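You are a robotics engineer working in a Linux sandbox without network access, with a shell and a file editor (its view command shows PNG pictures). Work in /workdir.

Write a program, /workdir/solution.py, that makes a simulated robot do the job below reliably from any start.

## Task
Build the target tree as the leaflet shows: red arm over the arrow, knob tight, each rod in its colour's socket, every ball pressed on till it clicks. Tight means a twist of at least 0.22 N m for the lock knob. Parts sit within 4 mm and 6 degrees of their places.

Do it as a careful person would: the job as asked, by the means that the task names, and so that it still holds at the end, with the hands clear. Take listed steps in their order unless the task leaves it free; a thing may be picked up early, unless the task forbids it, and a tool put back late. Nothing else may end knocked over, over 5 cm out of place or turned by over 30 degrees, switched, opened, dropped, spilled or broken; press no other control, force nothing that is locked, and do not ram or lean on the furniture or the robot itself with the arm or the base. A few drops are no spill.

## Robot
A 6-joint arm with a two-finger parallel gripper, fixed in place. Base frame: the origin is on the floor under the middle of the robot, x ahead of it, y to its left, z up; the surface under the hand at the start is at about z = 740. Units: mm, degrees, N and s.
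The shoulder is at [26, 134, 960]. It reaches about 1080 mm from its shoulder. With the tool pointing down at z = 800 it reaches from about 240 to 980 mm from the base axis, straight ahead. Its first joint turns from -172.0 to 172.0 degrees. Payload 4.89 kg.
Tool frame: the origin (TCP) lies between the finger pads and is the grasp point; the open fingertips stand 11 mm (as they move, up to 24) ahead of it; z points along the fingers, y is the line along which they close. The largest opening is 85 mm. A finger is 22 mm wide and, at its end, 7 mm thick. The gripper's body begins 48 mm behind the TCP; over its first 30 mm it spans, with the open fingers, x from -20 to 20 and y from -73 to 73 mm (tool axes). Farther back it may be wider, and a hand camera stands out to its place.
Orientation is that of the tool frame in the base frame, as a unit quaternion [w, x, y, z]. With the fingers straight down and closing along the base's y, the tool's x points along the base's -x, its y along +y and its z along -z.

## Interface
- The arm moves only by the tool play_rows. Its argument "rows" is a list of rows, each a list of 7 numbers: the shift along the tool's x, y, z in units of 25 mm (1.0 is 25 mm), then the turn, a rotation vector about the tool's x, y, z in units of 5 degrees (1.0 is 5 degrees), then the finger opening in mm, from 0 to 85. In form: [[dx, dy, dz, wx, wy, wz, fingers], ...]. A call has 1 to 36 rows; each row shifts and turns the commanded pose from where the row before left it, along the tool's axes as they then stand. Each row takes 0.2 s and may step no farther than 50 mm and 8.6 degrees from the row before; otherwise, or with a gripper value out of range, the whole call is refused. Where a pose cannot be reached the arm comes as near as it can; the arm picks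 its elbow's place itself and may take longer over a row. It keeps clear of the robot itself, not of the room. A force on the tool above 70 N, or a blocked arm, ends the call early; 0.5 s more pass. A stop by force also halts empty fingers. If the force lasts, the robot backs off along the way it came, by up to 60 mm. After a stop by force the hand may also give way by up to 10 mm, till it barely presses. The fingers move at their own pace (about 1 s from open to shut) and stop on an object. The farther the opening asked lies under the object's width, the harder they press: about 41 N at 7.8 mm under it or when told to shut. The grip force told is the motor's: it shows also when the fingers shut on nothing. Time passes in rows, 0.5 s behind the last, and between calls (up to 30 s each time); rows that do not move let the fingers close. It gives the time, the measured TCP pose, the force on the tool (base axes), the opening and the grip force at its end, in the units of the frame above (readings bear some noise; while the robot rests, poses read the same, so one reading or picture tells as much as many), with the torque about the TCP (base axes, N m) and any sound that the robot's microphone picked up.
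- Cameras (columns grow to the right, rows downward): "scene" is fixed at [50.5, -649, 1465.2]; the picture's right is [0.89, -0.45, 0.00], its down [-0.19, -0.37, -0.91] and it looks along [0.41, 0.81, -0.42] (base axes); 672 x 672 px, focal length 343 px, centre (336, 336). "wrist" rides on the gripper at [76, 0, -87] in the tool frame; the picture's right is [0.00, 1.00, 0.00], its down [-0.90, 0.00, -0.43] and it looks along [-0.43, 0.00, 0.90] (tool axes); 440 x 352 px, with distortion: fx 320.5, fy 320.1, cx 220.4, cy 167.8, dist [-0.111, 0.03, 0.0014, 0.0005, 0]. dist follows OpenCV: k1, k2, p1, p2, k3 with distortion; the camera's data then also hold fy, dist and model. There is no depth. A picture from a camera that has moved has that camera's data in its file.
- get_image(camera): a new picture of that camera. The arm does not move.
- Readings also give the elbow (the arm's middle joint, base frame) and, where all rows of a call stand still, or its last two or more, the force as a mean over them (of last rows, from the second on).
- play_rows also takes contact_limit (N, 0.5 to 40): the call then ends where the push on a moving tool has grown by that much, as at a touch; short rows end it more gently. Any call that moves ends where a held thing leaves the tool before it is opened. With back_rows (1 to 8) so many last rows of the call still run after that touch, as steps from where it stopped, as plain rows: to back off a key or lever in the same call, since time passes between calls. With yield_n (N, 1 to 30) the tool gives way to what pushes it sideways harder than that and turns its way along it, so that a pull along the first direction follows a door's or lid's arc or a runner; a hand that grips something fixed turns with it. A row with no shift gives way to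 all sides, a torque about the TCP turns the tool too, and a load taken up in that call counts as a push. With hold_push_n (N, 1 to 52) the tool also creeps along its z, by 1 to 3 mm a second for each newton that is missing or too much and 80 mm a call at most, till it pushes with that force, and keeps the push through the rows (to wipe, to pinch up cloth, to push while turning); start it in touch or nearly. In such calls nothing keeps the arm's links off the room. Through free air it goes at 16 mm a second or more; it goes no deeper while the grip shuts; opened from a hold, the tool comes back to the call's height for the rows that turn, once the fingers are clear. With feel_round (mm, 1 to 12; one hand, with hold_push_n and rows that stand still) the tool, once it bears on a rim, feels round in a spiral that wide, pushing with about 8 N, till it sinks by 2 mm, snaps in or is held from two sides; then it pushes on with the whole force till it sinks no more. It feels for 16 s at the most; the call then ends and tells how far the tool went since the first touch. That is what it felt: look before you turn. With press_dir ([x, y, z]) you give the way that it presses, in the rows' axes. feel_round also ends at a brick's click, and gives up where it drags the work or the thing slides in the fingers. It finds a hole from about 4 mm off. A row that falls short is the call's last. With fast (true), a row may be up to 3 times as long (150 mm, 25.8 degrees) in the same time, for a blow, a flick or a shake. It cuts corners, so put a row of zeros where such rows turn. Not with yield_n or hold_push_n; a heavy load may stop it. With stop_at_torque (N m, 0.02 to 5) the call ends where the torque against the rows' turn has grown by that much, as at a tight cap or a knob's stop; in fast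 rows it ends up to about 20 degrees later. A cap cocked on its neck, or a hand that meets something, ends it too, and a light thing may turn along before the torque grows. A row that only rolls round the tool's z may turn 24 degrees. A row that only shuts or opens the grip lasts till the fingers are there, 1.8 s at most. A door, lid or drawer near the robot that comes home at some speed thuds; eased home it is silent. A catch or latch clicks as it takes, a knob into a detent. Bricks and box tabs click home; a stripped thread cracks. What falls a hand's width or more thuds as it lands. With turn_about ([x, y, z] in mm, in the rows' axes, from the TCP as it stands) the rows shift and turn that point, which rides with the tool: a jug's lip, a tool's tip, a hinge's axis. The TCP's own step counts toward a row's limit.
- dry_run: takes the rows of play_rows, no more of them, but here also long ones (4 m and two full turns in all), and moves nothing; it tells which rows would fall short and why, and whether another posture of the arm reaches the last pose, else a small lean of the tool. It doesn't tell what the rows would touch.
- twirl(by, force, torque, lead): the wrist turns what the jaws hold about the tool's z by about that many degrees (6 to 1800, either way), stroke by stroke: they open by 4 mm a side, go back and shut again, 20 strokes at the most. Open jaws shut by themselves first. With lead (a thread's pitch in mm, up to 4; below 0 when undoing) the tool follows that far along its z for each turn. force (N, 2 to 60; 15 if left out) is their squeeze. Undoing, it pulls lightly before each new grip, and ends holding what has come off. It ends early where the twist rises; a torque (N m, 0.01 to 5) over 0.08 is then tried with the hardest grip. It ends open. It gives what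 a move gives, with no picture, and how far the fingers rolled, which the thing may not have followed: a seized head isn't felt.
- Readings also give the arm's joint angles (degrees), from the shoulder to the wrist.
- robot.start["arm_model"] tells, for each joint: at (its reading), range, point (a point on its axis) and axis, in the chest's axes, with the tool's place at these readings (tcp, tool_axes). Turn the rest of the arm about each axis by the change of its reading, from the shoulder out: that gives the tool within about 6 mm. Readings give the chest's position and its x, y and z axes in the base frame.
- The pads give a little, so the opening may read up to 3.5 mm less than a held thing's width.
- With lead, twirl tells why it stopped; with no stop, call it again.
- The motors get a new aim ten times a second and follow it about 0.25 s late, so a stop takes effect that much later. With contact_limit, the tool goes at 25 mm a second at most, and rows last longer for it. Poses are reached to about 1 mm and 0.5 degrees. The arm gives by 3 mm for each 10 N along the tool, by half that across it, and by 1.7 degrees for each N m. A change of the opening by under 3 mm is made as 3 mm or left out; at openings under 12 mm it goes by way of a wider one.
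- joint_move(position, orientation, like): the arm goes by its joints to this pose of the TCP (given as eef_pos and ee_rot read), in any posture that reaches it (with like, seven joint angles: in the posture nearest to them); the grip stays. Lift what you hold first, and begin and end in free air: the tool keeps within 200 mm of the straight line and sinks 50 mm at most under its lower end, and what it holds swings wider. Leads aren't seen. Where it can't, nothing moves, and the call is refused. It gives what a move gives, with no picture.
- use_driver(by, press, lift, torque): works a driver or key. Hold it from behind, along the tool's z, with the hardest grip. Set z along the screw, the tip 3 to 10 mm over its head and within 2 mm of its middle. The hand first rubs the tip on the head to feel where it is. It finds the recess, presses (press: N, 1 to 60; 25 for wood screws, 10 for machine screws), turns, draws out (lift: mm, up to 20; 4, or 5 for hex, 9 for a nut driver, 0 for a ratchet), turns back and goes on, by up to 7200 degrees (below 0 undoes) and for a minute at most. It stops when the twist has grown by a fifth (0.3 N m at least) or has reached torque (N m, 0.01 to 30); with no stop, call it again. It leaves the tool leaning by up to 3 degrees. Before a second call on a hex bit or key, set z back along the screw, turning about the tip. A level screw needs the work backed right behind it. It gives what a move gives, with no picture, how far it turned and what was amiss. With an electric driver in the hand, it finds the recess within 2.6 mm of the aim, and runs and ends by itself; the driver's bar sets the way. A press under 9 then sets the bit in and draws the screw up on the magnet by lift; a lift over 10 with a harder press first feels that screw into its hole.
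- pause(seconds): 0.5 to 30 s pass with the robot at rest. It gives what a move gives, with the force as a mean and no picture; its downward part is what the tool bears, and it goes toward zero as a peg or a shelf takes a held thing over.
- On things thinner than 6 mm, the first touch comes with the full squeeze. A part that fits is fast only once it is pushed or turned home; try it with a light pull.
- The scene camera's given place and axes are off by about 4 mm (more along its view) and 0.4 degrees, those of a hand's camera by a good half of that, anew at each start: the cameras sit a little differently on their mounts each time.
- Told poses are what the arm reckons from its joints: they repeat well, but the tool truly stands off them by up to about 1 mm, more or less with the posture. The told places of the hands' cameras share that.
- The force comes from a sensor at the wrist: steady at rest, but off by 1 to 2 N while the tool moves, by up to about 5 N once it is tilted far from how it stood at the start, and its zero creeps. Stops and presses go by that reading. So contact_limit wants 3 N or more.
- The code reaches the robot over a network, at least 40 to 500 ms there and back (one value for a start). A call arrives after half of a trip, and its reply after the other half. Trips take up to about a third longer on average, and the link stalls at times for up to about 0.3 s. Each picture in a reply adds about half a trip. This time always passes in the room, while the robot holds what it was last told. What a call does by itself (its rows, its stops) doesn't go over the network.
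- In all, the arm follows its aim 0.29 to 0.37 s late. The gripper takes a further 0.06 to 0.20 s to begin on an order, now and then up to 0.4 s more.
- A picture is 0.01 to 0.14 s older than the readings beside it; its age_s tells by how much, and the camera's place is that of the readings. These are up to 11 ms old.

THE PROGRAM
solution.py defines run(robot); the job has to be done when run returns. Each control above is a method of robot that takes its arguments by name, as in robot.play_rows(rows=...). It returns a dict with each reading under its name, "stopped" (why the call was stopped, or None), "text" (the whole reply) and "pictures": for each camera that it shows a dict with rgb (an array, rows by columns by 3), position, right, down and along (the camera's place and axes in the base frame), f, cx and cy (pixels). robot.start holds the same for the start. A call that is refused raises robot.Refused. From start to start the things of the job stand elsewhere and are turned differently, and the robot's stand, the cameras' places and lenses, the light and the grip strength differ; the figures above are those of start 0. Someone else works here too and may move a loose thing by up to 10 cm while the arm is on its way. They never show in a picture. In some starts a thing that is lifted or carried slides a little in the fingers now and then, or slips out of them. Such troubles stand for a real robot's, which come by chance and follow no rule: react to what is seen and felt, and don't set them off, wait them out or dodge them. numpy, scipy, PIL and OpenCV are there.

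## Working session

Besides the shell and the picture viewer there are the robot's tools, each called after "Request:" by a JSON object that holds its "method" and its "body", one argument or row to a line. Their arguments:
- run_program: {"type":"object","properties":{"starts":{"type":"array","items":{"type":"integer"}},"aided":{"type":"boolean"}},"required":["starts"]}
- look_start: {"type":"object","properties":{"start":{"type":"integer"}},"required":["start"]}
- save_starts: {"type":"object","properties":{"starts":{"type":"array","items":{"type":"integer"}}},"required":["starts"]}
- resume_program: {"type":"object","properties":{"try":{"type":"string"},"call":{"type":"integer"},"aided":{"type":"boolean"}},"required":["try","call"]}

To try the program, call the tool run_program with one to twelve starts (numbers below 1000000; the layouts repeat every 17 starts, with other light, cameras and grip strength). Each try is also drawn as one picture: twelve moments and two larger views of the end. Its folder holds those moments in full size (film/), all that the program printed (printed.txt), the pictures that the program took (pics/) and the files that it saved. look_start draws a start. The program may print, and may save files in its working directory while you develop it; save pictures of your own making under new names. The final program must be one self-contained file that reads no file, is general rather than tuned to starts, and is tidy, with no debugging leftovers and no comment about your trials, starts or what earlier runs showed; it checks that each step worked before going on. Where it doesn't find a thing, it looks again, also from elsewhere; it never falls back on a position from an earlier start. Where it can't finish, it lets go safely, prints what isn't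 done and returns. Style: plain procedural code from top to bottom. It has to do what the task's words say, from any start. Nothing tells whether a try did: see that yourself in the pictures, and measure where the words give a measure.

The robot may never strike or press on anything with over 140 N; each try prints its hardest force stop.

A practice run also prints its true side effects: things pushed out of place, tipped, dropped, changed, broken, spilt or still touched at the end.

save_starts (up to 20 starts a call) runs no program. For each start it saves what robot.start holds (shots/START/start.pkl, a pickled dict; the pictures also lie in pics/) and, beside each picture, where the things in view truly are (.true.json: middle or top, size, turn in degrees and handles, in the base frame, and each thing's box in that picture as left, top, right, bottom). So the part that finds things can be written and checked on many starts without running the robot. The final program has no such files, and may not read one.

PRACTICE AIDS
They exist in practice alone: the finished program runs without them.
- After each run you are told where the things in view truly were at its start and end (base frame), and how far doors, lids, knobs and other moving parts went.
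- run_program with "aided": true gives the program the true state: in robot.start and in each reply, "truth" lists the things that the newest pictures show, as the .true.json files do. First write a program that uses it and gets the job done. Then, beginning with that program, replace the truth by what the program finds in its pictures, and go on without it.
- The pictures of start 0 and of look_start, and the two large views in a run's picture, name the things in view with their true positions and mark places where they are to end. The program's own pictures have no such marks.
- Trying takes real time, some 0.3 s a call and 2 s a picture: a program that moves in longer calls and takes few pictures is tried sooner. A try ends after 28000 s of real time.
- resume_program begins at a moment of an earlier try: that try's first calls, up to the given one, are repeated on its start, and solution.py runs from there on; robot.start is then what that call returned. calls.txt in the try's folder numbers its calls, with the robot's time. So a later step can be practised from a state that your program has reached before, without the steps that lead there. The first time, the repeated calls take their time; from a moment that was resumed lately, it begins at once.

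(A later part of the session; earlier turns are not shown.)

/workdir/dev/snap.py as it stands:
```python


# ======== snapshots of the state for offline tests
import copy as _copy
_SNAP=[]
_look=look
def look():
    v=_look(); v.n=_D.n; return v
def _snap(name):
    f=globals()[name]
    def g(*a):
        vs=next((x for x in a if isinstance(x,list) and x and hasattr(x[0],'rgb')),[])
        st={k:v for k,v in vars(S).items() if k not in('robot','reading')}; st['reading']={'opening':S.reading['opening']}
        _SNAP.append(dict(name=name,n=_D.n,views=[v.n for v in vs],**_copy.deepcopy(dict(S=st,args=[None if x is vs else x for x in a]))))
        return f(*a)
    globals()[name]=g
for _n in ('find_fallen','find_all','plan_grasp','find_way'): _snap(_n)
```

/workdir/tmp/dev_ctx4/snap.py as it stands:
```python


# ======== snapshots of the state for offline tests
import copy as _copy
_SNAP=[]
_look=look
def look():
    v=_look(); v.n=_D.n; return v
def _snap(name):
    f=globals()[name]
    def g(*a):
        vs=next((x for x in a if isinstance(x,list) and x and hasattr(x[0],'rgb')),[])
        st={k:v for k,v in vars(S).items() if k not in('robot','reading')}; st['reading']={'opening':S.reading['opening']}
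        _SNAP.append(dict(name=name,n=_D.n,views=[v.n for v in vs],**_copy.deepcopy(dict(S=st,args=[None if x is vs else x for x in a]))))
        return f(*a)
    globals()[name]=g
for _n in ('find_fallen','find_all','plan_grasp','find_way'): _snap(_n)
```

```bash
cd /workdir; ls; ls dev; wc -l dev/p*.py; cat dev/build.sh
```

```text
dev
pics
runs
shots
solution.py
start0
tmp
base.py
build.sh
cam.py
collect.py
data.py
debug.py
ed.py
explore1.py
explore2.py
explore3.py
explore4.py
explore5.py
explore6.py
explore7.py
explore8.py
hist.py
hubfit.py
lib.py
mont.py
p1_model.py
p2_vision.py
p3_motion.py
p4_job.py
replay.py
replay2.py
snap.py
t_bundle.py
t_col.py
t_fallen.py
t_find.py
t_fit.py
t_held.py
t_model.py
t_plan.py
t_survey.py
t_table.py
x_drop.py
  243 dev/p1_model.py
  431 dev/p2_vision.py
  177 dev/p3_motion.py
  544 dev/p4_job.py
 1395 total
#!/bin/bash
cd /workdir
cat dev/p[0-9]_*.py > tmp/clean.py
if [ "$1" = final ]; then cp tmp/clean.py solution.py; else cat tmp/clean.py dev/debug.py dev/snap.py $1 > solution.py; fi
python3 -m py_compile solution.py && rm -rf __pycache__ && wc -l solution.py
```

```bash
cd /workdir; cat dev/p1_model.py
```

```text
"""Builds the target tree: hub, lock knob, large ball, five rods, five small balls.

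The parts are modelled as cylinders and spheres. They are found by colour in the wrist
camera's pictures and measured by fitting their outlines, on the table, in the fingers
and on the tree. The same models keep the hand and the arm clear of things.
Lengths are in mm, angles in degrees, and a pose is a 4x4 matrix.
"""
from itertools import product
from types import SimpleNamespace

import cv2
import numpy as np
from scipy.spatial.transform import Rotation

# What a pixel shows. The five colours stand in the order of the hub's sockets.
RED, BLUE, YELLOW, GREEN, ORANGE, TABLE, GREY, BLACK = range(8)
HUES = {RED: (-25, 12, 0.42), BLUE: (203, 255, 0.35), YELLOW: (34, 70, 0.42),      # from, to, least saturation
        GREEN: (90, 155, 0.26), ORANGE: (12, 34, 0.45)}
LIKENESS = np.array([[1, -0.5, -0.5], [0, -1, 1], [0.5, 0.5, -1], [0, 1, -1], [1, 0, -1],  # RGB sums that are high
                     [-1, 0.5, 0.5], [0, 0, 0], [-0.2, -0.2, -0.2]])                       # on each label
COLOUR_NAMES = ("red", "blue", "yellow", "green", "orange")
TABLE_RGB = np.array([0.63, 1.0, 1.0])
TABLE_HEIGHT = 740.0

ROD_LENGTHS = (68.0, 113.0, 83.0, 128.0, 98.0)
SOCKET_TILT = 28.0
PIN_LENGTH = 20.3
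HUB_SEAT = 45.0          # heights over the foot's underside
KNOB_SEAT = 77.0
POST_TOP = 87.0
FOOT_TOP = 17.5
HOLES = range(-90, 91, 45)      # along the rod holder

SURVEY_HEIGHT = 340.0    # of the TCP over the table, well above the leaflet
HOVER = 85.0             # how far over a grip the hand stops to look
KNOB_TORQUE = 0.3        # N m, with some margin over what counts as tight
ATTEMPTS = 10            # for each part

UP = np.array([0.0, 0.0, 1.0])
STILL = np.zeros(6)

# What is known about the robot and the table; filled in by begin().
S = SimpleNamespace()


class Trouble(Exception):
    """A step did not work out; the text says what was seen or felt."""


# ---------------------------------------------------------------- geometry

def length(v):
    return np.linalg.norm(v, axis=-1)


def unit(v):
    return v / (length(v)[..., None] + 1e-12)


def shift(x, y, z):
    pose = np.eye(4)
    pose[:3, 3] = x, y, z
    return pose


def turn(x, y, z):
    """The turn by a rotation vector."""
    pose = np.eye(4)
    pose[:3, :3] = Rotation.from_rotvec([x, y, z], degrees=True).as_matrix()
    return pose


SPINS = np.array([turn(0, 0, angle) for angle in range(0, 360, 10)])


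def twist(values):
    return shift(*values[:3]) @ turn(*values[3:6])


def inverse(pose):
    return np.linalg.inv(pose)


def step_between(start, end):
    """Shift and rotation vector from one pose to another, in the first one's axes."""
    change = inverse(start) @ end
    return np.r_[change[:3, 3], Rotation.from_matrix(change[:3, :3]).as_rotvec(degrees=True)]


def apply(poses, points):
    """Points carried by one pose, or by each of a stack of poses."""
    return points @ np.swapaxes(poses[..., :3, :3], -1, -2) + poses[..., None, :3, 3]


def heading(v):
    return np.degrees(np.arctan2(v[..., 1], v[..., 0]))


def angle_between(u, v):
    return np.degrees(np.arccos(np.clip(u @ v, -1, 1)))


# ---------------------------------------------------------------- models
# A solid is a row: centre (3), axis (3), radius, half length (0 for a sphere), colour,
# and whether its outline is true enough to measure by.

def cylinder(low, high, radius, colour, exact=True):
    return np.array([[0, 0, (low + high) / 2, 0, 0, 1, radius, (high - low) / 2, colour, exact]], float)


def sphere(height, radius, colour):
    return np.array([[0, 0, height, 0, 0, 0, radius, 0, colour, True]], float)


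def placed(solids, pose):
    return np.column_stack([apply(pose, solids[:, :3]), solids[:, 3:6] @ pose[:3, :3].T, solids[:, 6:]])


def filling(solids):
    """Spheres (x, y, z, radius) that roughly fill the solids."""
    spheres = []
    for solid in solids:
        span = max(solid[7] - solid[6] / 2, 0)
        spheres += [np.r_[solid[:3] + step * solid[3:6], solid[6]]
                    for step in np.linspace(-span, span, int(np.ceil(span / solid[6])) + 1)]
    return np.array(spheres)


def socket_mouth(colour):
    """A socket's mouth in the hub's frame, z out of the socket and x away from the hub."""
    return turn(0, 0, 72 * colour) @ shift(49.4, 0, 29.5) @ turn(0, SOCKET_TILT, 0)


def foot_model():
    """The foot, with x along its arrow."""
    return np.vstack([cylinder(2, 14.5, 60, GREY), cylinder(14.5, FOOT_TOP, 57, GREY, False),
                      cylinder(FOOT_TOP, 44.1, 12.2, GREY), cylinder(44.1, 57, 7.5, GREY, False),
                      cylinder(57, 84.7, 4.15, GREY),
                      placed(cylinder(FOOT_TOP, FOOT_TOP + 0.2, 5, RED, False), shift(26, 0, 0))])


def hub_model():
    """The hub, with x along its red arm."""
    solids = [cylinder(0, 30.8, 16, GREY), cylinder(30.8, 30.9, 4.35, BLACK)]
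    for colour in HUES:
        socket = np.vstack([cylinder(-6.9, -1, 8.55, colour), cylinder(-1, -0.9, 4.05, BLACK),
                            cylinder(-25, -6.9, 7, BLACK, False)])
        arm = turn(0, 0, 72 * colour) @ shift(0, 0, 4.5) @ turn(0, 90, 0)
        solids += [placed(socket, socket_mouth(colour)), placed(cylinder(16, 48, 5, GREY, False), arm)]
    return np.vstack(solids)


def knob_model():
    return np.vstack([cylinder(0, 12, 9, RED), cylinder(12, 29.5, 14, RED), cylinder(29.5, 39.2, 7, RED),
                      cylinder(39.2, 40, 6, RED, False), cylinder(40, 46.4, 4, GREY)])


def rod_model(colour):
    top = ROD_LENGTHS[colour]
    return np.vstack([cylinder(0, 23.3, 4, GREY), cylinder(23.3, 42.9, 6.7, colour), cylinder(42.9, 46, 3.85, BLACK, False),
                      cylinder(46, top - 16.1, 3.85, BLACK), cylinder(top - 16.1, top - 9.1, 5.4, GREY),
                      cylinder(top - 9.1, top - 1.4, 2.95, GREY)])


def ball_model(radius, collar):
    return np.vstack([sphere(radius + 7, radius, GREY), cylinder(0.5, 10, collar, BLACK)])


def new_part(name, kind, model, marks=(), stands_at=0, **details):
    """marks: (colour, point) pairs that it is spotted by. stands_at: how far over the table it stands at first.

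    Among the details, it is best gripped at one of the heights in grips, with the fingertips bite
    beyond that, and the fingers then stand apart by something within widths.
    """
    return SimpleNamespace(name=name, kind=kind, model=model, marks=marks, stands_at=stands_at, pose=None,
                           built=False, clicked=False, **details)


def new_seat(carrier, pose, depth):
    """A place for a part in the frame of its carrier, depth below where the two first touch."""
    return SimpleNamespace(carrier=carrier, pose=pose, depth=depth)


def place_of(seat):
    return seat.carrier.pose @ seat.pose


def new_ball(name, radius, collar, carrier, height):
    return new_part(name, "ball", ball_model(radius, collar), [(GREY, (0, 0, radius + 7))], widths=(2 * radius,),
                    grips=(radius + 7,), bite=radius + 2.5, seat=new_seat(carrier, shift(0, 0, height), 8))


def new_rod(colour):
    top = ROD_LENGTHS[colour]
    lowest = max(top - 51, 39)
    return new_part(COLOUR_NAMES[colour] + " rod", "rod", rod_model(colour), [(colour, (0, 0, 33))], 4, widths=(8, 14),
                    grips=(lowest, lowest + 4, *np.arange(top - 12, 30, -12)), bite=12,
                    seat=new_seat(S.hub, socket_mouth(colour) @ shift(0, 0, -PIN_LENGTH), PIN_LENGTH))


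def new_parts():
    holes = np.vstack([placed(cylinder(24, 24.1, 4.35, BLACK), shift(x, 0, 0)) for x in HOLES])
    S.holder = new_part("rod holder", "holder", holes)
    S.foot = new_part("foot", "foot", foot_model(), [(RED, (26, 0, FOOT_TOP))])
    S.hub = new_part("hub", "hub", hub_model(), [(colour, socket_mouth(colour)[:3] @ (0, 0, -3, 1)) for colour in HUES],
                     widths=(32,), grips=(24,), bite=10, seat=new_seat(S.foot, shift(0, 0, HUB_SEAT), POST_TOP - HUB_SEAT))
    S.knob = new_part("lock knob", "knob", knob_model(), [(RED, (0, 0, 22))], widths=(28,), grips=(21,), bite=10,
                      seat=new_seat(S.foot, shift(0, 0, KNOB_SEAT), POST_TOP - KNOB_SEAT))
    large_ball = new_ball("large ball", 17, 8.5, S.knob, 40)
    colours = np.argsort(ROD_LENGTHS)
    rods = [new_rod(colour) for colour in colours]
    balls = [new_ball("ball for the " + rod.name, 12.5, 7, rod, ROD_LENGTHS[colour] - 8) for rod, colour in zip(rods, colours)]
    S.parts = [S.foot, S.hub, S.knob, large_ball, *rods[::-1], *balls]      # in the order of the leaflet
    S.foot.built = True


def box(pose, size):
    return SimpleNamespace(pose=pose, half=np.array(size, float) / 2)


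def fingertip(opening):
    """How far the fingertips stand ahead of the TCP."""
    return np.sqrt(57.0 ** 2 - (opening / 2 - 5) ** 2) - 33


def finger_boxes(tool, opening):
    """The fingers, as far as they hide things from the wrist camera."""
    gap, tip = opening / 2, fingertip(opening)
    return [box(tool @ shift(0, side * (gap + y), tip + z), size) for side in (-1, 1)
            for y, z, size in ((5.5, -19, (24, 11, 40)), (12, -33, (26, 20, 30)), (20, -60, (42, 44, 44)))]


def distances(points, solids, boxes):
    """How far each point is from the nearest solid or box; below 0 inside it."""
    centre, axis, radius, half = solids[:, :3], solids[:, 3:6], solids[:, 6], solids[:, 7]
    along = points @ axis.T - (centre * axis).sum(1)
    square = (points ** 2).sum(1)[:, None] - 2 * points @ centre.T + (centre ** 2).sum(1)
    side, end = np.sqrt(np.maximum(square - along ** 2, 0)) - radius, np.where(half > 0, abs(along) - half, -radius)
    nearest = np.where((side > 0) & (end > 0), np.hypot(side, end), np.maximum(side, end)).min(1, initial=1e3)
    for block in boxes:
        beyond = abs((points - block.pose[:3, 3]) @ block.pose[:3, :3]) - block.half
        nearest = np.minimum(nearest, length(np.maximum(beyond, 0)) + np.minimum(beyond.max(1), 0))
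    return nearest
```

```bash
cd /workdir; cat dev/p3_motion.py
```

```text
# ---------------------------------------------------------------- the arm and its clearance

def posture(tools):
    """The arm for a stack of tool poses: joint places, stretch, the last joint's angle and its zero."""
    z = tools[:, :3, 2]
    wrist = tools[:, :3, 3] - 242 * z - S.shoulder
    swing = np.radians(heading(wrist)) - np.arcsin(134 / np.maximum(length(wrist[:, :2]), 135))
    out = np.column_stack([np.cos(swing), np.sin(swing), 0 * swing])
    side = np.cross(UP, out)
    link = unit(np.cross(z, side))
    forearm = wrist - 100 * link - 134 * side
    stretch = length(forearm)
    rise = (np.arctan2(forearm[:, 2], (forearm * out).sum(1))
            + np.arccos(np.clip((425 ** 2 + stretch ** 2 - 392 ** 2) / (850 * stretch), -1, 1)))
    elbow = 425 * (np.cos(rise)[:, None] * out + np.sin(rise)[:, None] * UP)
    roll = np.degrees(np.arctan2((tools[:, :3, 1] * link).sum(1), -(tools[:, :3, 0] * link).sum(1)))
    joints = [wrist, wrist - 100 * link, forearm + 7 * side, elbow + 7 * side, elbow + 138 * side, 138 * side]
    reachable = (stretch > 200) & (stretch < 811) & (abs(roll) < 170) & (abs((z * side).sum(1)) < 0.9)
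    return SimpleNamespace(joints=np.stack(joints, 1) + S.shoulder, stretch=stretch, roll=roll, zero=-link,
                           reachable=reachable)


def hand_spheres(opening):
    """Spheres (x, y, z, radius) that cover the hand; the bulky ones include some margin."""
    gap, tip = opening / 2, fingertip(opening)
    finger = [(x, gap + 3.5, tip - z, 3.5) for x in (-7.5, 0, 7.5) for z in (3.5, 10.5, 17.5)]
    finger += [(x, gap + 7.5, tip - z, 7.5) for x in (-4.5, 4.5) for z in (25, 34)]
    finger += [(x, gap + 12, tip - 50, 12) for x in (-9, 9)]
    finger += [(0, gap + 22, tip - 44, 16), (0, gap / 2 + 40, tip - 66, 19), (0, 52, -78, 24)]
    finger += [(x, gap / 2 + 16, -52, 13) for x in (-9, 9)] + [(0, 24, -80, 28)]
    body = [(0, 0, -70, 22), (0, 0, -105, 44), (0, 0, -145, 46), (0, 0, -190, 48),
            (80, 0, -103, 35), (50, 0, -130, 35), (-55, 0, -135, 35)]
    return np.array([(x, side * y, z, radius) for x, y, z, radius in finger for side in (-1, 1)] + body)


def clearance(tools, spheres, solids):
    """For each tool pose, the gap between these spheres or the arm and all things; -100 out of reach."""
    arm = posture(tools)
    links = [arm.joints[:, a] + share * (arm.joints[:, b] - arm.joints[:, a])
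             for a, b, count in ((0, 1, 2), (1, 2, 2), (2, 3, 7), (4, 5, 6)) for share in np.arange(count) / count]
    points = np.concatenate([apply(tools, spheres[:, :3]), np.stack(links, 1)], 1)
    radii = np.r_[spheres[:, 3], np.full(len(links), 68)]
    over_table = (points[..., 2] - radii).min(1) - TABLE_HEIGHT
    gaps = np.where(arm.reachable, 2 * over_table - 1, -100)        # the table's place is known best
    for index in np.flatnonzero(gaps > 0):
        gaps[index] = min(gaps[index], (distances(points[index], solids, S.boxes[1:]) - radii).min())
    return gaps


def pose_at(position, direction, roll):
    """Tool poses from stacks of positions, directions of the fingers and angles of the last joint."""
    tools = np.tile(np.eye(4), (len(position), 1, 1))
    tools[:, :3, 2], tools[:, :3, 3] = unit(direction), position
    tools[:, :3, 0] = posture(tools).zero
    tools[:, :3, 1] = np.cross(tools[:, :3, 2], tools[:, :3, 0])
    return tools @ np.array([turn(0, 0, angle) for angle in roll])


def glide(start, end):
    """Poses a row apart from start (left out) to end, with the last joint staying inside its range."""
    ends = np.array([start, end])
    roll = posture(ends).roll
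    angle = max(abs(roll[1] - roll[0]), length(step_between(start, end)[3:]))
    count = int(max(length(end[:3, 3] - start[:3, 3]) / 40, angle / 7.5)) + 1
    while True:
        shares = np.linspace(0, 1, count + 1)
        blend = np.column_stack([1 - shares, shares])
        poses = pose_at(blend @ ends[:, :3, 3], blend @ ends[:, :3, 2], blend @ roll)
        if count > 90 or all(length(step_between(a, b)[3:]) < 8.4 for a, b in zip(poses, poses[1:])):
            return poses[1:]
        count += 1 + count // 5


def outward(point):
    return unit((point - S.shoulder) * (1, 1, 0))


def lifted(tool, height, inward):
    """The pose raised to a height, if it is lower, and drawn in toward the robot."""
    position = tool[:3, 3] - inward * outward(tool[:3, 3]) + UP * max(height - tool[2, 3], 0)
    return pose_at(position[None], tool[None, :3, 2], posture(tool[None]).roll)[0]


def find_way(goal):
    """The shortest of some ways over the things on the table that keeps clear of them, as a list of legs."""
    spheres, solids = hand_spheres(S.reading["opening"] if S.held else S.opening), solids_but(S.held)
    if S.held:
        spheres = np.vstack([spheres, filling(placed(S.held.model, S.held.in_hand))])
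    ends = clearance(np.array([S.tool, goal]), spheres, solids)
    if ends[1] < 0:
        raise Trouble("there is no room for the hand where it should go")
    low = min(S.tool[2, 3], goal[2, 3])
    ways = [[]] + [[lifted(S.tool, height, first), lifted(goal, height, second)]
                   for height in low + np.r_[20:200:30, 220:420:60] for first in (0, 80, 200) for second in (0, 80, 200)]
    ways = [[S.tool, *way, goal] for way in ways]
    ways.sort(key=lambda way: length(np.diff([pose[:3, 3] for pose in way], axis=0)).sum() + max(p[2, 3] for p in way))
    for margin in (22, 10, 3):
        for way in ways:
            legs = []
            for start, end in zip(way, way[1:]):
                if length(step_between(start, end)) < 1e-3:
                    continue
                poses = glide(start, end)
                before = np.concatenate([start[None], poses[:-1]])
                tried = np.concatenate([poses, (before + 2 * poses) / 3, (2 * before + poses) / 3])
                off = [length(tried[:, :3, 3] - pose[:3, 3]) + 100 * length(tried[:, :3, 0] - pose[:3, 0])
                       for pose in (S.tool, goal)]
                needed = np.minimum(margin, np.minimum(ends[0] - 1 + off[0] / 8, ends[1] - 1 + off[1] / 8))
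                if (clearance(tried, spheres, solids) < needed).any():
                    break
                legs.append(poses)
            else:
                return legs
    raise Trouble("no clear way was found for the hand")


# ---------------------------------------------------------------- moving

def note(reply):
    """Takes over the readings of a reply, and notices a click or the loss of the held part."""
    S.reading, S.tool = reply, shift(*reply["eef_pos"])
    S.tool[:3, :3] = Rotation.from_quat(np.roll(reply["ee_rot"], -1)).as_matrix()
    part = S.held
    if part:
        part.pose = S.tool @ part.in_hand
        part.clicked |= "snap" in reply["text"]
        if reply["opening"] < part.widths[0] - 5 or "left the tool" in (reply["stopped"] or ""):
            S.held, part.pose, S.spilt = None, None, True
            raise Trouble(f"the {part.name} slipped out of the fingers")
    return reply


def play(steps, **options):
    """Plays steps (mm and degrees in the tool's axes); gives the last reply, whether stopped or not."""
    rows = [[*map(float, np.asarray(step) / (25, 25, 25, 5, 5, 5)), S.opening] for step in steps]
    for first in range(0, len(rows), 36):
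        if note(S.robot.play_rows(rows=rows[first:first + 36], **options))["stopped"]:
            break
    return S.reading


def straight(goal, stride=20, **options):
    """Moves the tool in a straight line; tells if it got there without a stop."""
    step = step_between(S.tool, goal)
    count = int(max(length(step[:3]) / stride, length(step[3:]) / 6)) + 1
    poses = [S.tool @ twist(step * k / count) for k in range(count + 1)]
    return not play([step_between(a, b) for a, b in zip(poses, poses[1:])], **options)["stopped"]


def travel(goal):
    """Takes the hand to a pose through free air."""
    steps, last = [], S.tool
    for leg in find_way(goal):
        for pose in leg:
            steps.append(step_between(last, pose))
            last = pose
        steps.append(STILL)
    if play(steps)["stopped"]:
        raise Trouble("the arm was stopped on its way: " + S.reading["stopped"])
    if length(step_between(S.tool, goal)) > 15:
        raise Trouble("the arm did not get where it should")


def set_fingers(opening):
    S.opening = float(opening)
    return play([STILL])["opening"]


def press(direction, force, rows, **options):
    """Pushes along a direction of the room with a force, standing still otherwise."""
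    return play([STILL] * rows, hold_push_n=force, press_dir=list(map(float, direction @ S.tool[:3, :3])), **options)


def look():
    return make_view(S.robot.get_image(camera="wrist")["pictures"]["wrist"], S.tool, S.reading["opening"])
```

```bash
cd /workdir; cat dev/p4_job.py
```

```text
# ---------------------------------------------------------------- looking

def tree():
    return [part for part in S.parts if part.built]


def shows(part, view, share):
    """Whether a fit with this share of its outline on edges, and the colours, bear the part out."""
    return share * min(colour_match(view, solids_of([part]), solids_but(part)) / 0.5, 1) > 0.4


def survey(again):
    """Pictures of the whole table from high above; with again, from other places than before."""
    S.opening = S.opening if S.held else 85.0
    width, depth = S.table_size
    columns = np.linspace(-1, 1, 4 + again % 2) * (width / 2 - 200)
    views = []
    for y, xs in ((60 + 40 * (again % 3), columns), (290 - 30 * (again % 3), columns[::-1])):
        for x in xs:
            tool = S.table @ shift(x, y - depth / 2, SURVEY_HEIGHT) @ turn(0, 0, (-90, -60, -120)[again % 3]) @ turn(180, 0, 0)
            while not posture(tool[None]).stretch[0] < 790:
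                tool = shift(*-10 * outward(tool[:3, 3])) @ tool
            travel(tool)
            views.append(look())
    return views


def look_round(spot, height):
    """Close pictures of a spot from three sides, each from as nearly straight above as there is room for."""
    views = []
    for roll in (-75, 0, 75):
        places = np.array([spot + (height + 20 * (roll != 0) + up) * UP - back * outward(spot)
                           for up, back in product(range(0, 200, 25), range(0, 200, 15))])
        places = places[np.argsort(length(places - spot - height * UP))]
        tools = pose_at(places, spot - places, np.full(len(places), roll))
        roomy = clearance(tools, hand_spheres(S.opening), solids_but(S.held)) > 8
        travel(tools[(roomy & (posture(tools).stretch < 795)).argmax()])
        views.append(look())
    return views


def find_all(views):
    """Places the boxes, the tree and the standing parts by the views."""
    find_boxes(views)
    loose = [part for part in S.parts if not part.built]
    for part in loose:
        part.pose = None
    find_tree(views)
    for part in sorted(loose, key=lambda part: part.kind == "ball"):
        find_part(part, views)


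def find_tree(views):
    """Finds the foot with all that is built on it. If the views do not show it, it keeps its place."""
    parts = tree()
    if len(parts) == 1:
        known = S.foot.pose
        if not find_part(S.foot, views):
            S.foot.pose = known
        return
    base = S.hub.pose @ shift(0, 0, -HUB_SEAT)
    relative = [inverse(base) @ part.pose for part in parts]
    whole = new_part("tree", "tree", placed(solids_of(parts), inverse(base)),
                     [(colour, point + HUB_SEAT * UP) for colour, point in S.hub.marks])
    for part in parts:
        part.pose = None
    base = whole.pose if find_part(whole, views) else base
    for part, pose in zip(parts, relative):
        part.pose = base @ pose


def calibrate():
    """Measures where the wrist camera truly sits on the hand, by the hub as seen from three sides."""
    views = look_round(S.hub.pose[:3, 3], 100)
    if fit([S.hub], views, S.hub.pose, (5, 5, 0, 0, 0, 5), (12, 8, 6, 4, 3, 2, 1.5, 1.5), calibrate=True)[0] < 0.7:
        S.hand_eye = np.eye(4)
        raise Trouble("the hub is not where it was seen")
    S.calibrated = True


def measure_foot():
    views = look_round(S.foot.pose[:3, 3], 150)
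    if fit([S.foot], views, S.foot.pose, (4, 4, 0, 0, 0, 0), (8, 5, 3, 2, 1.5))[0] < 0.5 or not read_arrow(views):
        raise Trouble("the foot is not where it was seen")


def examine(part, spot):
    """Looks closely at a spot for a part that may lie in any way; tells if it is there."""
    views = look_round(spot, 80)
    near = [other for other in sightings(part, views) if length(other - spot) < 60]
    if find_fallen(part, views, min(near, key=lambda other: length(other - spot), default=spot)) < 0.5:
        part.pose = None
        return False
    if part.kind == "ball":     # a standing ball hides its collar, but there is a gap under it
        middle = apply(part.pose, part.model[:1, :3])
        if distances(middle - (part.model[0, 6] + 3.5) * UP, solids_but(part), S.boxes)[0] > 0:
            part.pose = shift(*middle[0] - part.model[0, :3])
    return True


def locate(part, again):
    """Looks the table over, and measures what is needed before the part can be taken."""
    views = survey(again)
    find_all(views)
    if not S.calibrated and S.hub.pose is not None:
        calibrate()
        find_all(views)
    if S.foot.pose is None:
        raise Trouble("the foot is not to be seen")
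    if not S.hub.built:
        measure_foot()
    for other in S.parts:
        if other.pose is None and (S.spilt or other is part):
            any(examine(other, spot) for spot in sightings(other, views)[:4])
    if part.pose is None:
        raise Trouble(f"the {part.name} is not to be seen")


def follow_carrier(seat, view):
    """Measures the tree or the holder that bears a seat, as far as a close picture shows it."""
    if seat.carrier is S.holder:
        fit([S.holder], [view], place_of(seat), (1.5, 1.5, 0, 0, 0, 1), (5, 3, 2, 1.5))
        return
    parts, level = tree(), shift(0, 0, TABLE_HEIGHT - S.foot.pose[2, 3])
    for part in parts:
        part.pose = level @ part.pose
    spread, reaches = ((2, 2, 0.3, 0, 0, 1.5), (7, 5, 3, 2, 1.5)) if S.hub.built else ((1, 1, 0.3, 0, 0, 0), (3, 2, 1.5))
    share, count = fit(parts, [view], S.foot.pose, spread, reaches)
    if share < 0.4 and count > 30:
        raise Trouble("the tree is not where it was")
    if seat.carrier.kind == "rod":      # it has some play in its socket
        fit([seat.carrier], [view], seat.carrier.pose @ shift(0, 0, 10), (0, 0, 0, 0.5, 0.5, 0))


def follow_held(view):
    """Measures how the held part sits in the fingers. The farther it would have slid, the better that has to fit."""
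    part, pads = S.held, S.tool @ shift(*S.pinch)
    part.pose = gripped = S.tool @ part.as_gripped
    best, place = fit([part], [view], pads, (0.3, 0.5, 1, 0.3, 1, 1))[0], part.pose
    for x, z, pivot in product((-5, 0, 5), (-3, 1, 5, 9, 13), (-8, 0, 8)) if best < 0.75 else ():
        part.pose = pads @ twist((x, 0, z, 0, pivot, 0)) @ inverse(pads) @ gripped
        share = fit([part], [view], pads, (2, 0.5, 3, 0.3, 3, 2), (6, 4, 3, 2, 1.5))[0]
        share -= 0.1 + length(step_between(pads, part.pose @ inverse(gripped) @ pads) * (2, 0, 1.5, 0, 1.5, 0)) / 100
        if share > best:
            best, place, part.as_gripped = share, part.pose, inverse(S.tool) @ part.pose
    part.pose, part.in_hand = place, inverse(S.tool) @ place


# ---------------------------------------------------------------- picking up

def spin_costs(pose, hold, away, opening, solids):
    """How awkward each spin of a hold about a part's axis is, going in and out along a direction."""
    tools = pose @ SPINS @ hold
    gaps = np.where(tools[:, 2, 2] < 0.05, 100.0, 0.0)
    for back in (0, 15, 35, 60, HOVER):
        left = gaps > 2
        gaps[left] = np.minimum(gaps[left], clearance(shift(*away * back) @ tools[left], hand_spheres(opening), solids) + back / 30)
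    arm = posture(tools)
    costs = np.maximum(10 - gaps, 0) ** 2 / 8 + (arm.roll / 100) ** 2 + np.maximum(arm.stretch - 770, 0) / 10
    return np.where(gaps > 2, costs, np.inf)


def seat_costs(part, seat, hold):
    place = place_of(seat)
    costs = spin_costs(place, hold, place[:3, 2], part.widths[-1] + 10, solids_but(part))
    if seat is S.knob.seat:     # it is turned about the tool's axis, for which the last joint needs room
        costs += np.maximum(posture(place @ SPINS @ hold).roll + 110, 0) / 10 if hold[2, 2] < -0.98 else np.inf
    return costs


def way_out(part):
    """The direction in which a part comes free of where it is."""
    return part.pose[:3, 2] if part.pose[2, 2] > 0.8 else UP


def grasp_options(part, firm):
    """Cost, height on the part, lean from its axis, pinch point and opening of the possible grasps, the best first."""
    options, most = [], 40 if firm else 90
    openings = {part.widths[-1] + 16, part.widths[-1] + 8, part.widths[0] + 8}
    for (rank, height), lean, bite, aside in product(enumerate(part.grips), range(-most, most + 1, 10),
                                                     np.arange(part.bite, -4, -1.5), (0, -4, 4) if part.kind == "ball" else (0,)):
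        sine, cosine = np.sin(np.radians(abs(lean))), np.cos(np.radians(lean))
        overlap = bite * sine + 11 * cosine if part.kind == "rod" and sine > 0.7 else bite
        if overlap > (7.9 if firm else 3.9):
            cost = abs(lean) / 4 + max(lean, 0) / 8 + 2 * min(rank, 2) + part.bite - bite + 2 * abs(aside)
            cost += 20 * (abs(lean) > 50 and part.kind != "rod")        # too far over to stand it up
            options += [(cost + max(openings) - opening, height, lean, (aside, 0, fingertip(part.widths[-1]) - bite), opening)
                        for opening in openings]
    return sorted(options)


def plan_grasp(part, seat):
    """The grasp, if there is any, that best suits both picking the part up and setting it on a seat (or on none)."""
    best, grasp, axis = np.inf, None, part.pose[:3, 2]
    any_side = seat is None and part.kind == "ball"
    if any_side:
        frame = shift(*(part.pose @ (0, 0, part.grips[0], 1))[:3] - part.grips[0] * UP)
    else:
        frame = part.pose @ turn(0, 0, heading(part.pose[2, :2]))       # with its y level
    for cost, height, lean, pinch, opening in grasp_options(part, seat is part.seat and part.kind != "rod"):
        if cost >= best:
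            break
        hold = shift(0, 0, height) @ turn(180, 0, 0) @ turn(0, lean, 0) @ inverse(shift(*pinch))
        costs = cost + spin_costs(frame, hold, way_out(part), opening, solids_but())
        if any_side:        # with the collar clear of the pads, and as far away from the hand as may be
            tools = frame @ SPINS @ hold
            costs += np.where(abs(tools[:, :3, 1] @ axis) < 0.5, angle_between(tools[:, :3, 2], -axis), np.inf)
        if seat and costs.min() < best:
            costs += seat_costs(part, seat, hold) if seat is S.hub.seat else seat_costs(part, seat, hold).min()
        if costs.min() < best:
            best, hold = costs.min(), inverse(part.pose) @ frame @ SPINS[costs.argmin()] @ hold
            grasp = SimpleNamespace(hold=hold, height=height, pinch=pinch, opening=opening)
    return grasp


def grip(part, grasp):
    """Closes the fingers on a part, making sure from above and from close by that it is there."""
    def tool(back):
        return shift(*back * way_out(part)) @ part.pose @ grasp.hold

    S.opening = float(grasp.opening)
    travel(tool(HOVER))
    views = []
    for reaches in ((8, 5, 3, 2, 1.5), (5, 3, 2, 1.5)):
        views.append(look())
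        share = fit([part], views, shift(*(part.pose @ (0, 0, grasp.height, 1))[:3]), (3, 3, 0, 0, 0, 3), reaches)[0]
        if not shows(part, views[-1], share):
            raise Trouble(f"the {part.name} is not where it was seen")
        if len(views) == 1:
            straight(tool(HOVER - 8))
        if not straight(tool(0), contact_limit=8) and length(step_between(S.tool, tool(0))[:3]) > 2.5:
            raise Trouble(f"the hand touched something on its way to the {part.name}")
    if not part.widths[0] - 3.5 < set_fingers(0) < part.widths[-1] + 1.5:
        set_fingers(grasp.opening)
        S.spilt = True
        raise Trouble(f"the fingers did not get the {part.name} properly")
    S.held, S.pinch, part.in_hand, part.clicked = part, grasp.pinch, inverse(S.tool) @ part.pose, False
    part.as_gripped = shift(0, -(part.in_hand @ (0, 0, grasp.height, 1))[1], 0) @ part.in_hand
    follow_held(look())


def pick(part, grasp):
    grip(part, grasp)
    if engaged(part, part.seat):
        return
    if not straight(shift(*40 * way_out(part)) @ S.tool, stride=10, contact_limit=12):
        release(part, way_out(part))
        raise Trouble(f"the {part.name} does not come free")


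def take(part):
    """Gets the part into the hand, fit for mounting. One that lies badly for that is first stood up, or moved."""
    for _ in range(4):
        if S.spilt and not examine(part, (part.pose @ (*part.marks[0][1], 1))[:3]):
            raise Trouble(f"the {part.name} is not where it was seen")
        if grasp := plan_grasp(part, part.seat):
            pick(part, grasp)
            return
        hole = free_hole(part)
        if not (grasp := hole and plan_grasp(part, hole) or plan_grasp(part, None)):
            break
        pick(part, grasp)
        put_down(part)
    raise Trouble(f"the {part.name} cannot be gripped where it is")


# ---------------------------------------------------------------- setting down

def height_over(part, seat):
    return (inverse(place_of(seat)) @ part.pose)[2, 3]


def engaged(part, seat):
    """Whether the part has got past the rim of its seat."""
    off = step_between(place_of(seat), part.pose)
    return length(off[:2]) < 6 and off[2] < seat.depth - {"knob": 1.5, "ball": 3.5}.get(part.kind, 6)


def line_up(part, seat):
    """Brings the held part just over a seat, measuring both in the same pictures; gives its pose when seated."""
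    costs = seat_costs(part, seat, inverse(part.in_hand))
    spin = np.eye(4) if seat is S.hub.seat else SPINS[costs.argmin()]
    if costs.min() == np.inf:
        raise Trouble(f"there is no room to set the {part.name} down as it is held")

    def hover(gap):
        return place_of(seat) @ spin @ shift(0, 0, seat.depth + gap) @ inverse(part.in_hand)

    travel(hover(35))
    for count in range(5):
        view = look()
        follow_held(view)
        follow_carrier(seat, view)
        off = step_between(hover(6) @ part.in_hand, part.pose)
        if count and length(off[:2]) < 0.8 and length(off[3:5]) < 1.5:
            break
        if not straight(hover(6), contact_limit=8):
            draw_back(place_of(seat), 20)
            raise Trouble(f"the {part.name} touched something on its way to its seat")
    return place_of(seat) @ spin


def lower(part, seat):
    """Lowers the part along the seat's axis till it touches."""
    straight(shift(*-(height_over(part, seat) + 6) * place_of(seat)[:3, 2]) @ S.tool, stride=2, contact_limit=4)


def draw_back(place, distance):
    straight(shift(*distance * place[:3, 2]) @ S.tool, stride=10)


def engage(part, seat):
    """Sets the held part on its post or stud, or into its hole."""
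    for attempt in range(3):
        seated = line_up(part, seat)
        straight(seated @ shift(0, 0, -4) @ inverse(part.in_hand), stride=2, contact_limit=4)
        if not engaged(part, seat):
            press(-seated[:3, 2], 6, 6)
        if not engaged(part, seat) and attempt:
            press(-seated[:3, 2], 8, 4, feel_round=3)
        if engaged(part, seat):
            return
        draw_back(seated, 15)
    raise Trouble(f"the {part.name} did not find its seat")


def wiggle(seat):
    """Circles and turns the held part a little while pressing it lightly onto its seat."""
    place = place_of(seat)
    poses = [place @ twist((1.3 * np.sin(a / 4) * np.cos(a), 1.3 * np.sin(a / 4) * np.sin(a), 0, 0, 0, 2 * np.sin(a / 2)))
             @ inverse(place) @ S.tool for a in np.linspace(0, 4 * np.pi, 21)]
    play([step_between(a, b) for a, b in zip(poses, poses[1:])], hold_push_n=5,
         press_dir=(-place[:3, 2] @ S.tool[:3, :3]).tolist())


def push_home(part, seat):
    """Pushes a hub or a rod down as far as it goes, gently; tells if that is home."""
    for _ in range(5):
        if height_over(part, seat) > 2:
            lower(part, seat)
        before = height_over(part, seat)
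        press(-place_of(seat)[:3, 2], 8, 6)
        height = height_over(part, seat)
        if height < 2 or before - 1 < height < 6:
            return True
        if before - 1 < height:
            wiggle(seat)
    return False


def click_home(ball):
    """Presses a ball harder and harder till it clicks; tells if it did."""
    for force in (12, 18, 26, 34):
        if not ball.clicked:
            press(-place_of(ball.seat)[:3, 2], force, 8)
    return ball.clicked


def release(part, away):
    """Takes the push off and opens the fingers."""
    press(-away, 1.5, 6)
    S.held = None
    set_fingers(part.widths[-1] + 10)


def roomiest(part, points, boxes):
    """The index of the point that has most room round it, while close to the part, in easy reach and far from the edge."""
    room = np.minimum(distances(points + 30 * UP, solids_but(part), boxes), 110)
    awkward = np.maximum(abs(length((points - S.shoulder)[:, :2]) - 560) - 110, 0)
    outside = np.maximum(abs(apply(inverse(S.table), points)[:, :2]) - S.table_size / 2 + 220, 0).sum(1)
    return (length(points - part.pose[:3, 3]) / 6 + (awkward + outside) / 4 - room + 1e3 * (room < 20)).argmin()


def free_hole(part):
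    """For a rod, a seat in the holder."""
    if part.kind != "rod" or S.holder.pose is None:
        return None
    holes = np.array([(x, 0, part.stands_at) for x in HOLES])
    return new_seat(S.holder, shift(*holes[roomiest(part, apply(S.holder.pose, holes), [])]), PIN_LENGTH)


def over_clear_spot(part):
    """The tool's pose that sets the held part on a clear spot of the table: a rod flat, others as upright as may be."""
    x, y = S.table_size / 2 - 90
    points = apply(S.table, np.array(list(product(np.arange(-x, x, 25), np.arange(-y, y, 25), [0]))))
    spot = shift(*points[roomiest(part, points, S.boxes[1:])])
    tilt, hinge = angle_between(part.pose[:3, 2], UP), unit(np.cross(part.pose[:3, 2], UP))
    for slant in (90, tilt) if part.kind == "rod" else (0, 15, 70, 90, 110, tilt):
        tool = turn(*hinge * (tilt - slant)) @ S.tool
        solids = placed(part.model, tool @ part.in_hand)
        lows = solids[:, 2] - solids[:, 7] * abs(solids[:, 5]) - solids[:, 6] * np.sqrt(abs(1 - solids[:, 5] ** 2))
        hold = inverse(shift(*solids[:, :2].mean(0), lows.min())) @ tool
        costs = spin_costs(spot, shift(0, 0, 1) @ hold, UP, part.widths[-1] + 10, solids_but(part))
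        if costs.min() < np.inf:
            break
    return spot @ SPINS[costs.argmin()] @ hold


def put_down(part):
    """Stands a held rod in the holder, if it can go there. Else it sets the held part on the table."""
    hole = free_hole(part)
    if hole and seat_costs(part, hole, inverse(part.in_hand)).min() < np.inf:
        engage(part, hole)
        push_home(part, hole)
    else:
        travel(shift(0, 0, 25) @ over_clear_spot(part))
        straight(shift(0, 0, -40) @ S.tool, stride=3, contact_limit=4)
    release(part, UP)
    S.spilt = True
    draw_back(np.eye(4), 60)


# ---------------------------------------------------------------- mounting

def tighten(knob):
    """Turns the knob onto its thread while pushing lightly, then twirls it tight."""
    room, down = min(160 - posture(S.tool[None]).roll[0], 280), -knob.in_hand[:3, 2]
    play([np.r_[0, 0, 0, 8 * down]] * int(room / 8), hold_push_n=6, press_dir=down.tolist(),
         turn_about=knob.in_hand[:3, 3].tolist(), stop_at_torque=KNOB_TORQUE)
    height = TABLE_HEIGHT + POST_TOP - 4 + knob.grips[0] + fingertip(knob.widths[0]) - knob.bite
    release(knob, UP)
    straight(pose_at(np.r_[S.foot.pose[:2, 3], height][None], -UP[None], posture(S.tool[None]).roll)[0])
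    for _ in range(4):
        reply = note(S.robot.twirl(by=1440, force=15, lead=1.25, torque=KNOB_TORQUE))
        if reply["stopped"]:
            break
    S.opening = reply["opening"]
    if "twist" not in (reply["stopped"] or ""):
        knob.pose, S.spilt = None, True
        raise Trouble("the knob did not get tight")


def in_place(part, view):
    """Whether a picture shows a mounted part on its seat. If so, it is placed by that picture."""
    known = part.pose
    spread = {"hub": (0.3, 0.3, 0.3, 0, 0, 3), "rod": (0, 0, 1, 0.5, 0.5, 0)}.get(part.kind, (0.3, 0.3, 1, 0, 0, 0))
    share = fit([part], [view], known @ shift(0, 0, 10), spread)[0]
    off = step_between(place_of(part.seat), part.pose)
    if shows(part, view, share) and length(off[:3]) < 3 and (part is not S.hub or abs(off[5]) < 5):
        part.pose = part.pose @ shift(0, 0, -off[2])
        return True
    part.pose = known
    return False


def inspect(parts):
    """Looks at the tree from several sides till each of these parts has been seen in its place."""
    for height in (130, 190):
        for view in look_round(S.foot.pose[:3, 3] + 100 * UP, height):
            follow_carrier(S.hub.seat, view)
            parts = [part for part in parts if not in_place(part, view)]
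        if not parts:
            return
    for part in parts:
        part.built, part.pose, S.spilt = False, None, True
    raise Trouble("not seen on the tree: " + ", ".join(part.name for part in parts))


def mount(part):
    seat = part.seat
    if not engaged(part, seat):
        engage(part, seat)
    if part.kind == "knob":
        tighten(part)
    else:
        if not (click_home(part) if part.kind == "ball" else push_home(part, seat)):
            draw_back(place_of(seat), seat.depth + 15)
            raise Trouble(f"the {part.name} did not go home")
        release(part, place_of(seat)[:3, 2])
    part.pose, part.built = place_of(seat), True
    draw_back(part.pose, 60)
    if part.kind == "rod":      # its weight leans it outward in its socket
        part.pose = part.pose @ shift(0, 0, 10) @ turn(0, 1, 0) @ shift(0, 0, -10)
    view = look()
    follow_carrier(seat, view)
    if not in_place(part, view):
        inspect([part])


# ---------------------------------------------------------------- the job

def begin(robot):
    vars(S).clear()
    S.robot, S.held, S.opening, S.gain, S.hand_eye = robot, None, 85.0, None, np.eye(4)
    S.calibrated = S.spilt = False
    S.shoulder = np.add(robot.start["chest position"], robot.start["arm_model"]["point"][0])
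    note(robot.start)
    new_parts()
    find_table(robot.start["pictures"]["scene"])
    S.boxes = room_boxes()
    straight(shift(0, 0, max(TABLE_HEIGHT + SURVEY_HEIGHT - S.tool[2, 3], 0)) @ S.tool, stride=40)


def succeeds(step, *arguments):
    """Does a step. If it fails, says why and lifts the hand off whatever it is at."""
    try:
        step(*arguments)
        return True
    except (Trouble, S.robot.Refused) as trouble:
        print(trouble)
    try:
        straight(shift(0, 0, 40) @ S.tool, stride=8, contact_limit=15)
    except (Trouble, S.robot.Refused) as trouble:
        print(trouble)
    return False


def advance(failures):
    """Does the next step of the leaflet, or the last look. After a failure, it first looks where things are now."""
    part = next((part for part in S.parts if not part.built), None)
    if part is None:
        if failures:
            find_tree(survey(failures))
        inspect(S.parts[1:])
        S.done = True
        return
    if S.held and failures % 2:
        find_tree(look_round(S.foot.pose[:3, 3], 260) if failures < 3 else survey(failures))
        if not S.hub.built:
            measure_foot()
    else:
        if S.held:
            put_down(part)
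        if failures or part.pose is None:
            locate(part, failures)
        take(part)
    mount(part)


def run(robot):
    begin(robot)
    S.done, failures, most = False, 0, len(tree())
    while not S.done and failures < ATTEMPTS:
        succeeds(advance, failures)
        failures = 0 if len(tree()) > most else failures + 1
        most = max(most, len(tree()))
    for _ in range(2):
        if S.held and not succeeds(put_down, S.held):
            S.holder.pose = None
    succeeds(straight, shift(0, 0, 60) @ S.tool)
    if not S.done:
        print("Not done:", ", ".join(part.name for part in S.parts if not part.built) or "the last look at the tree")
```

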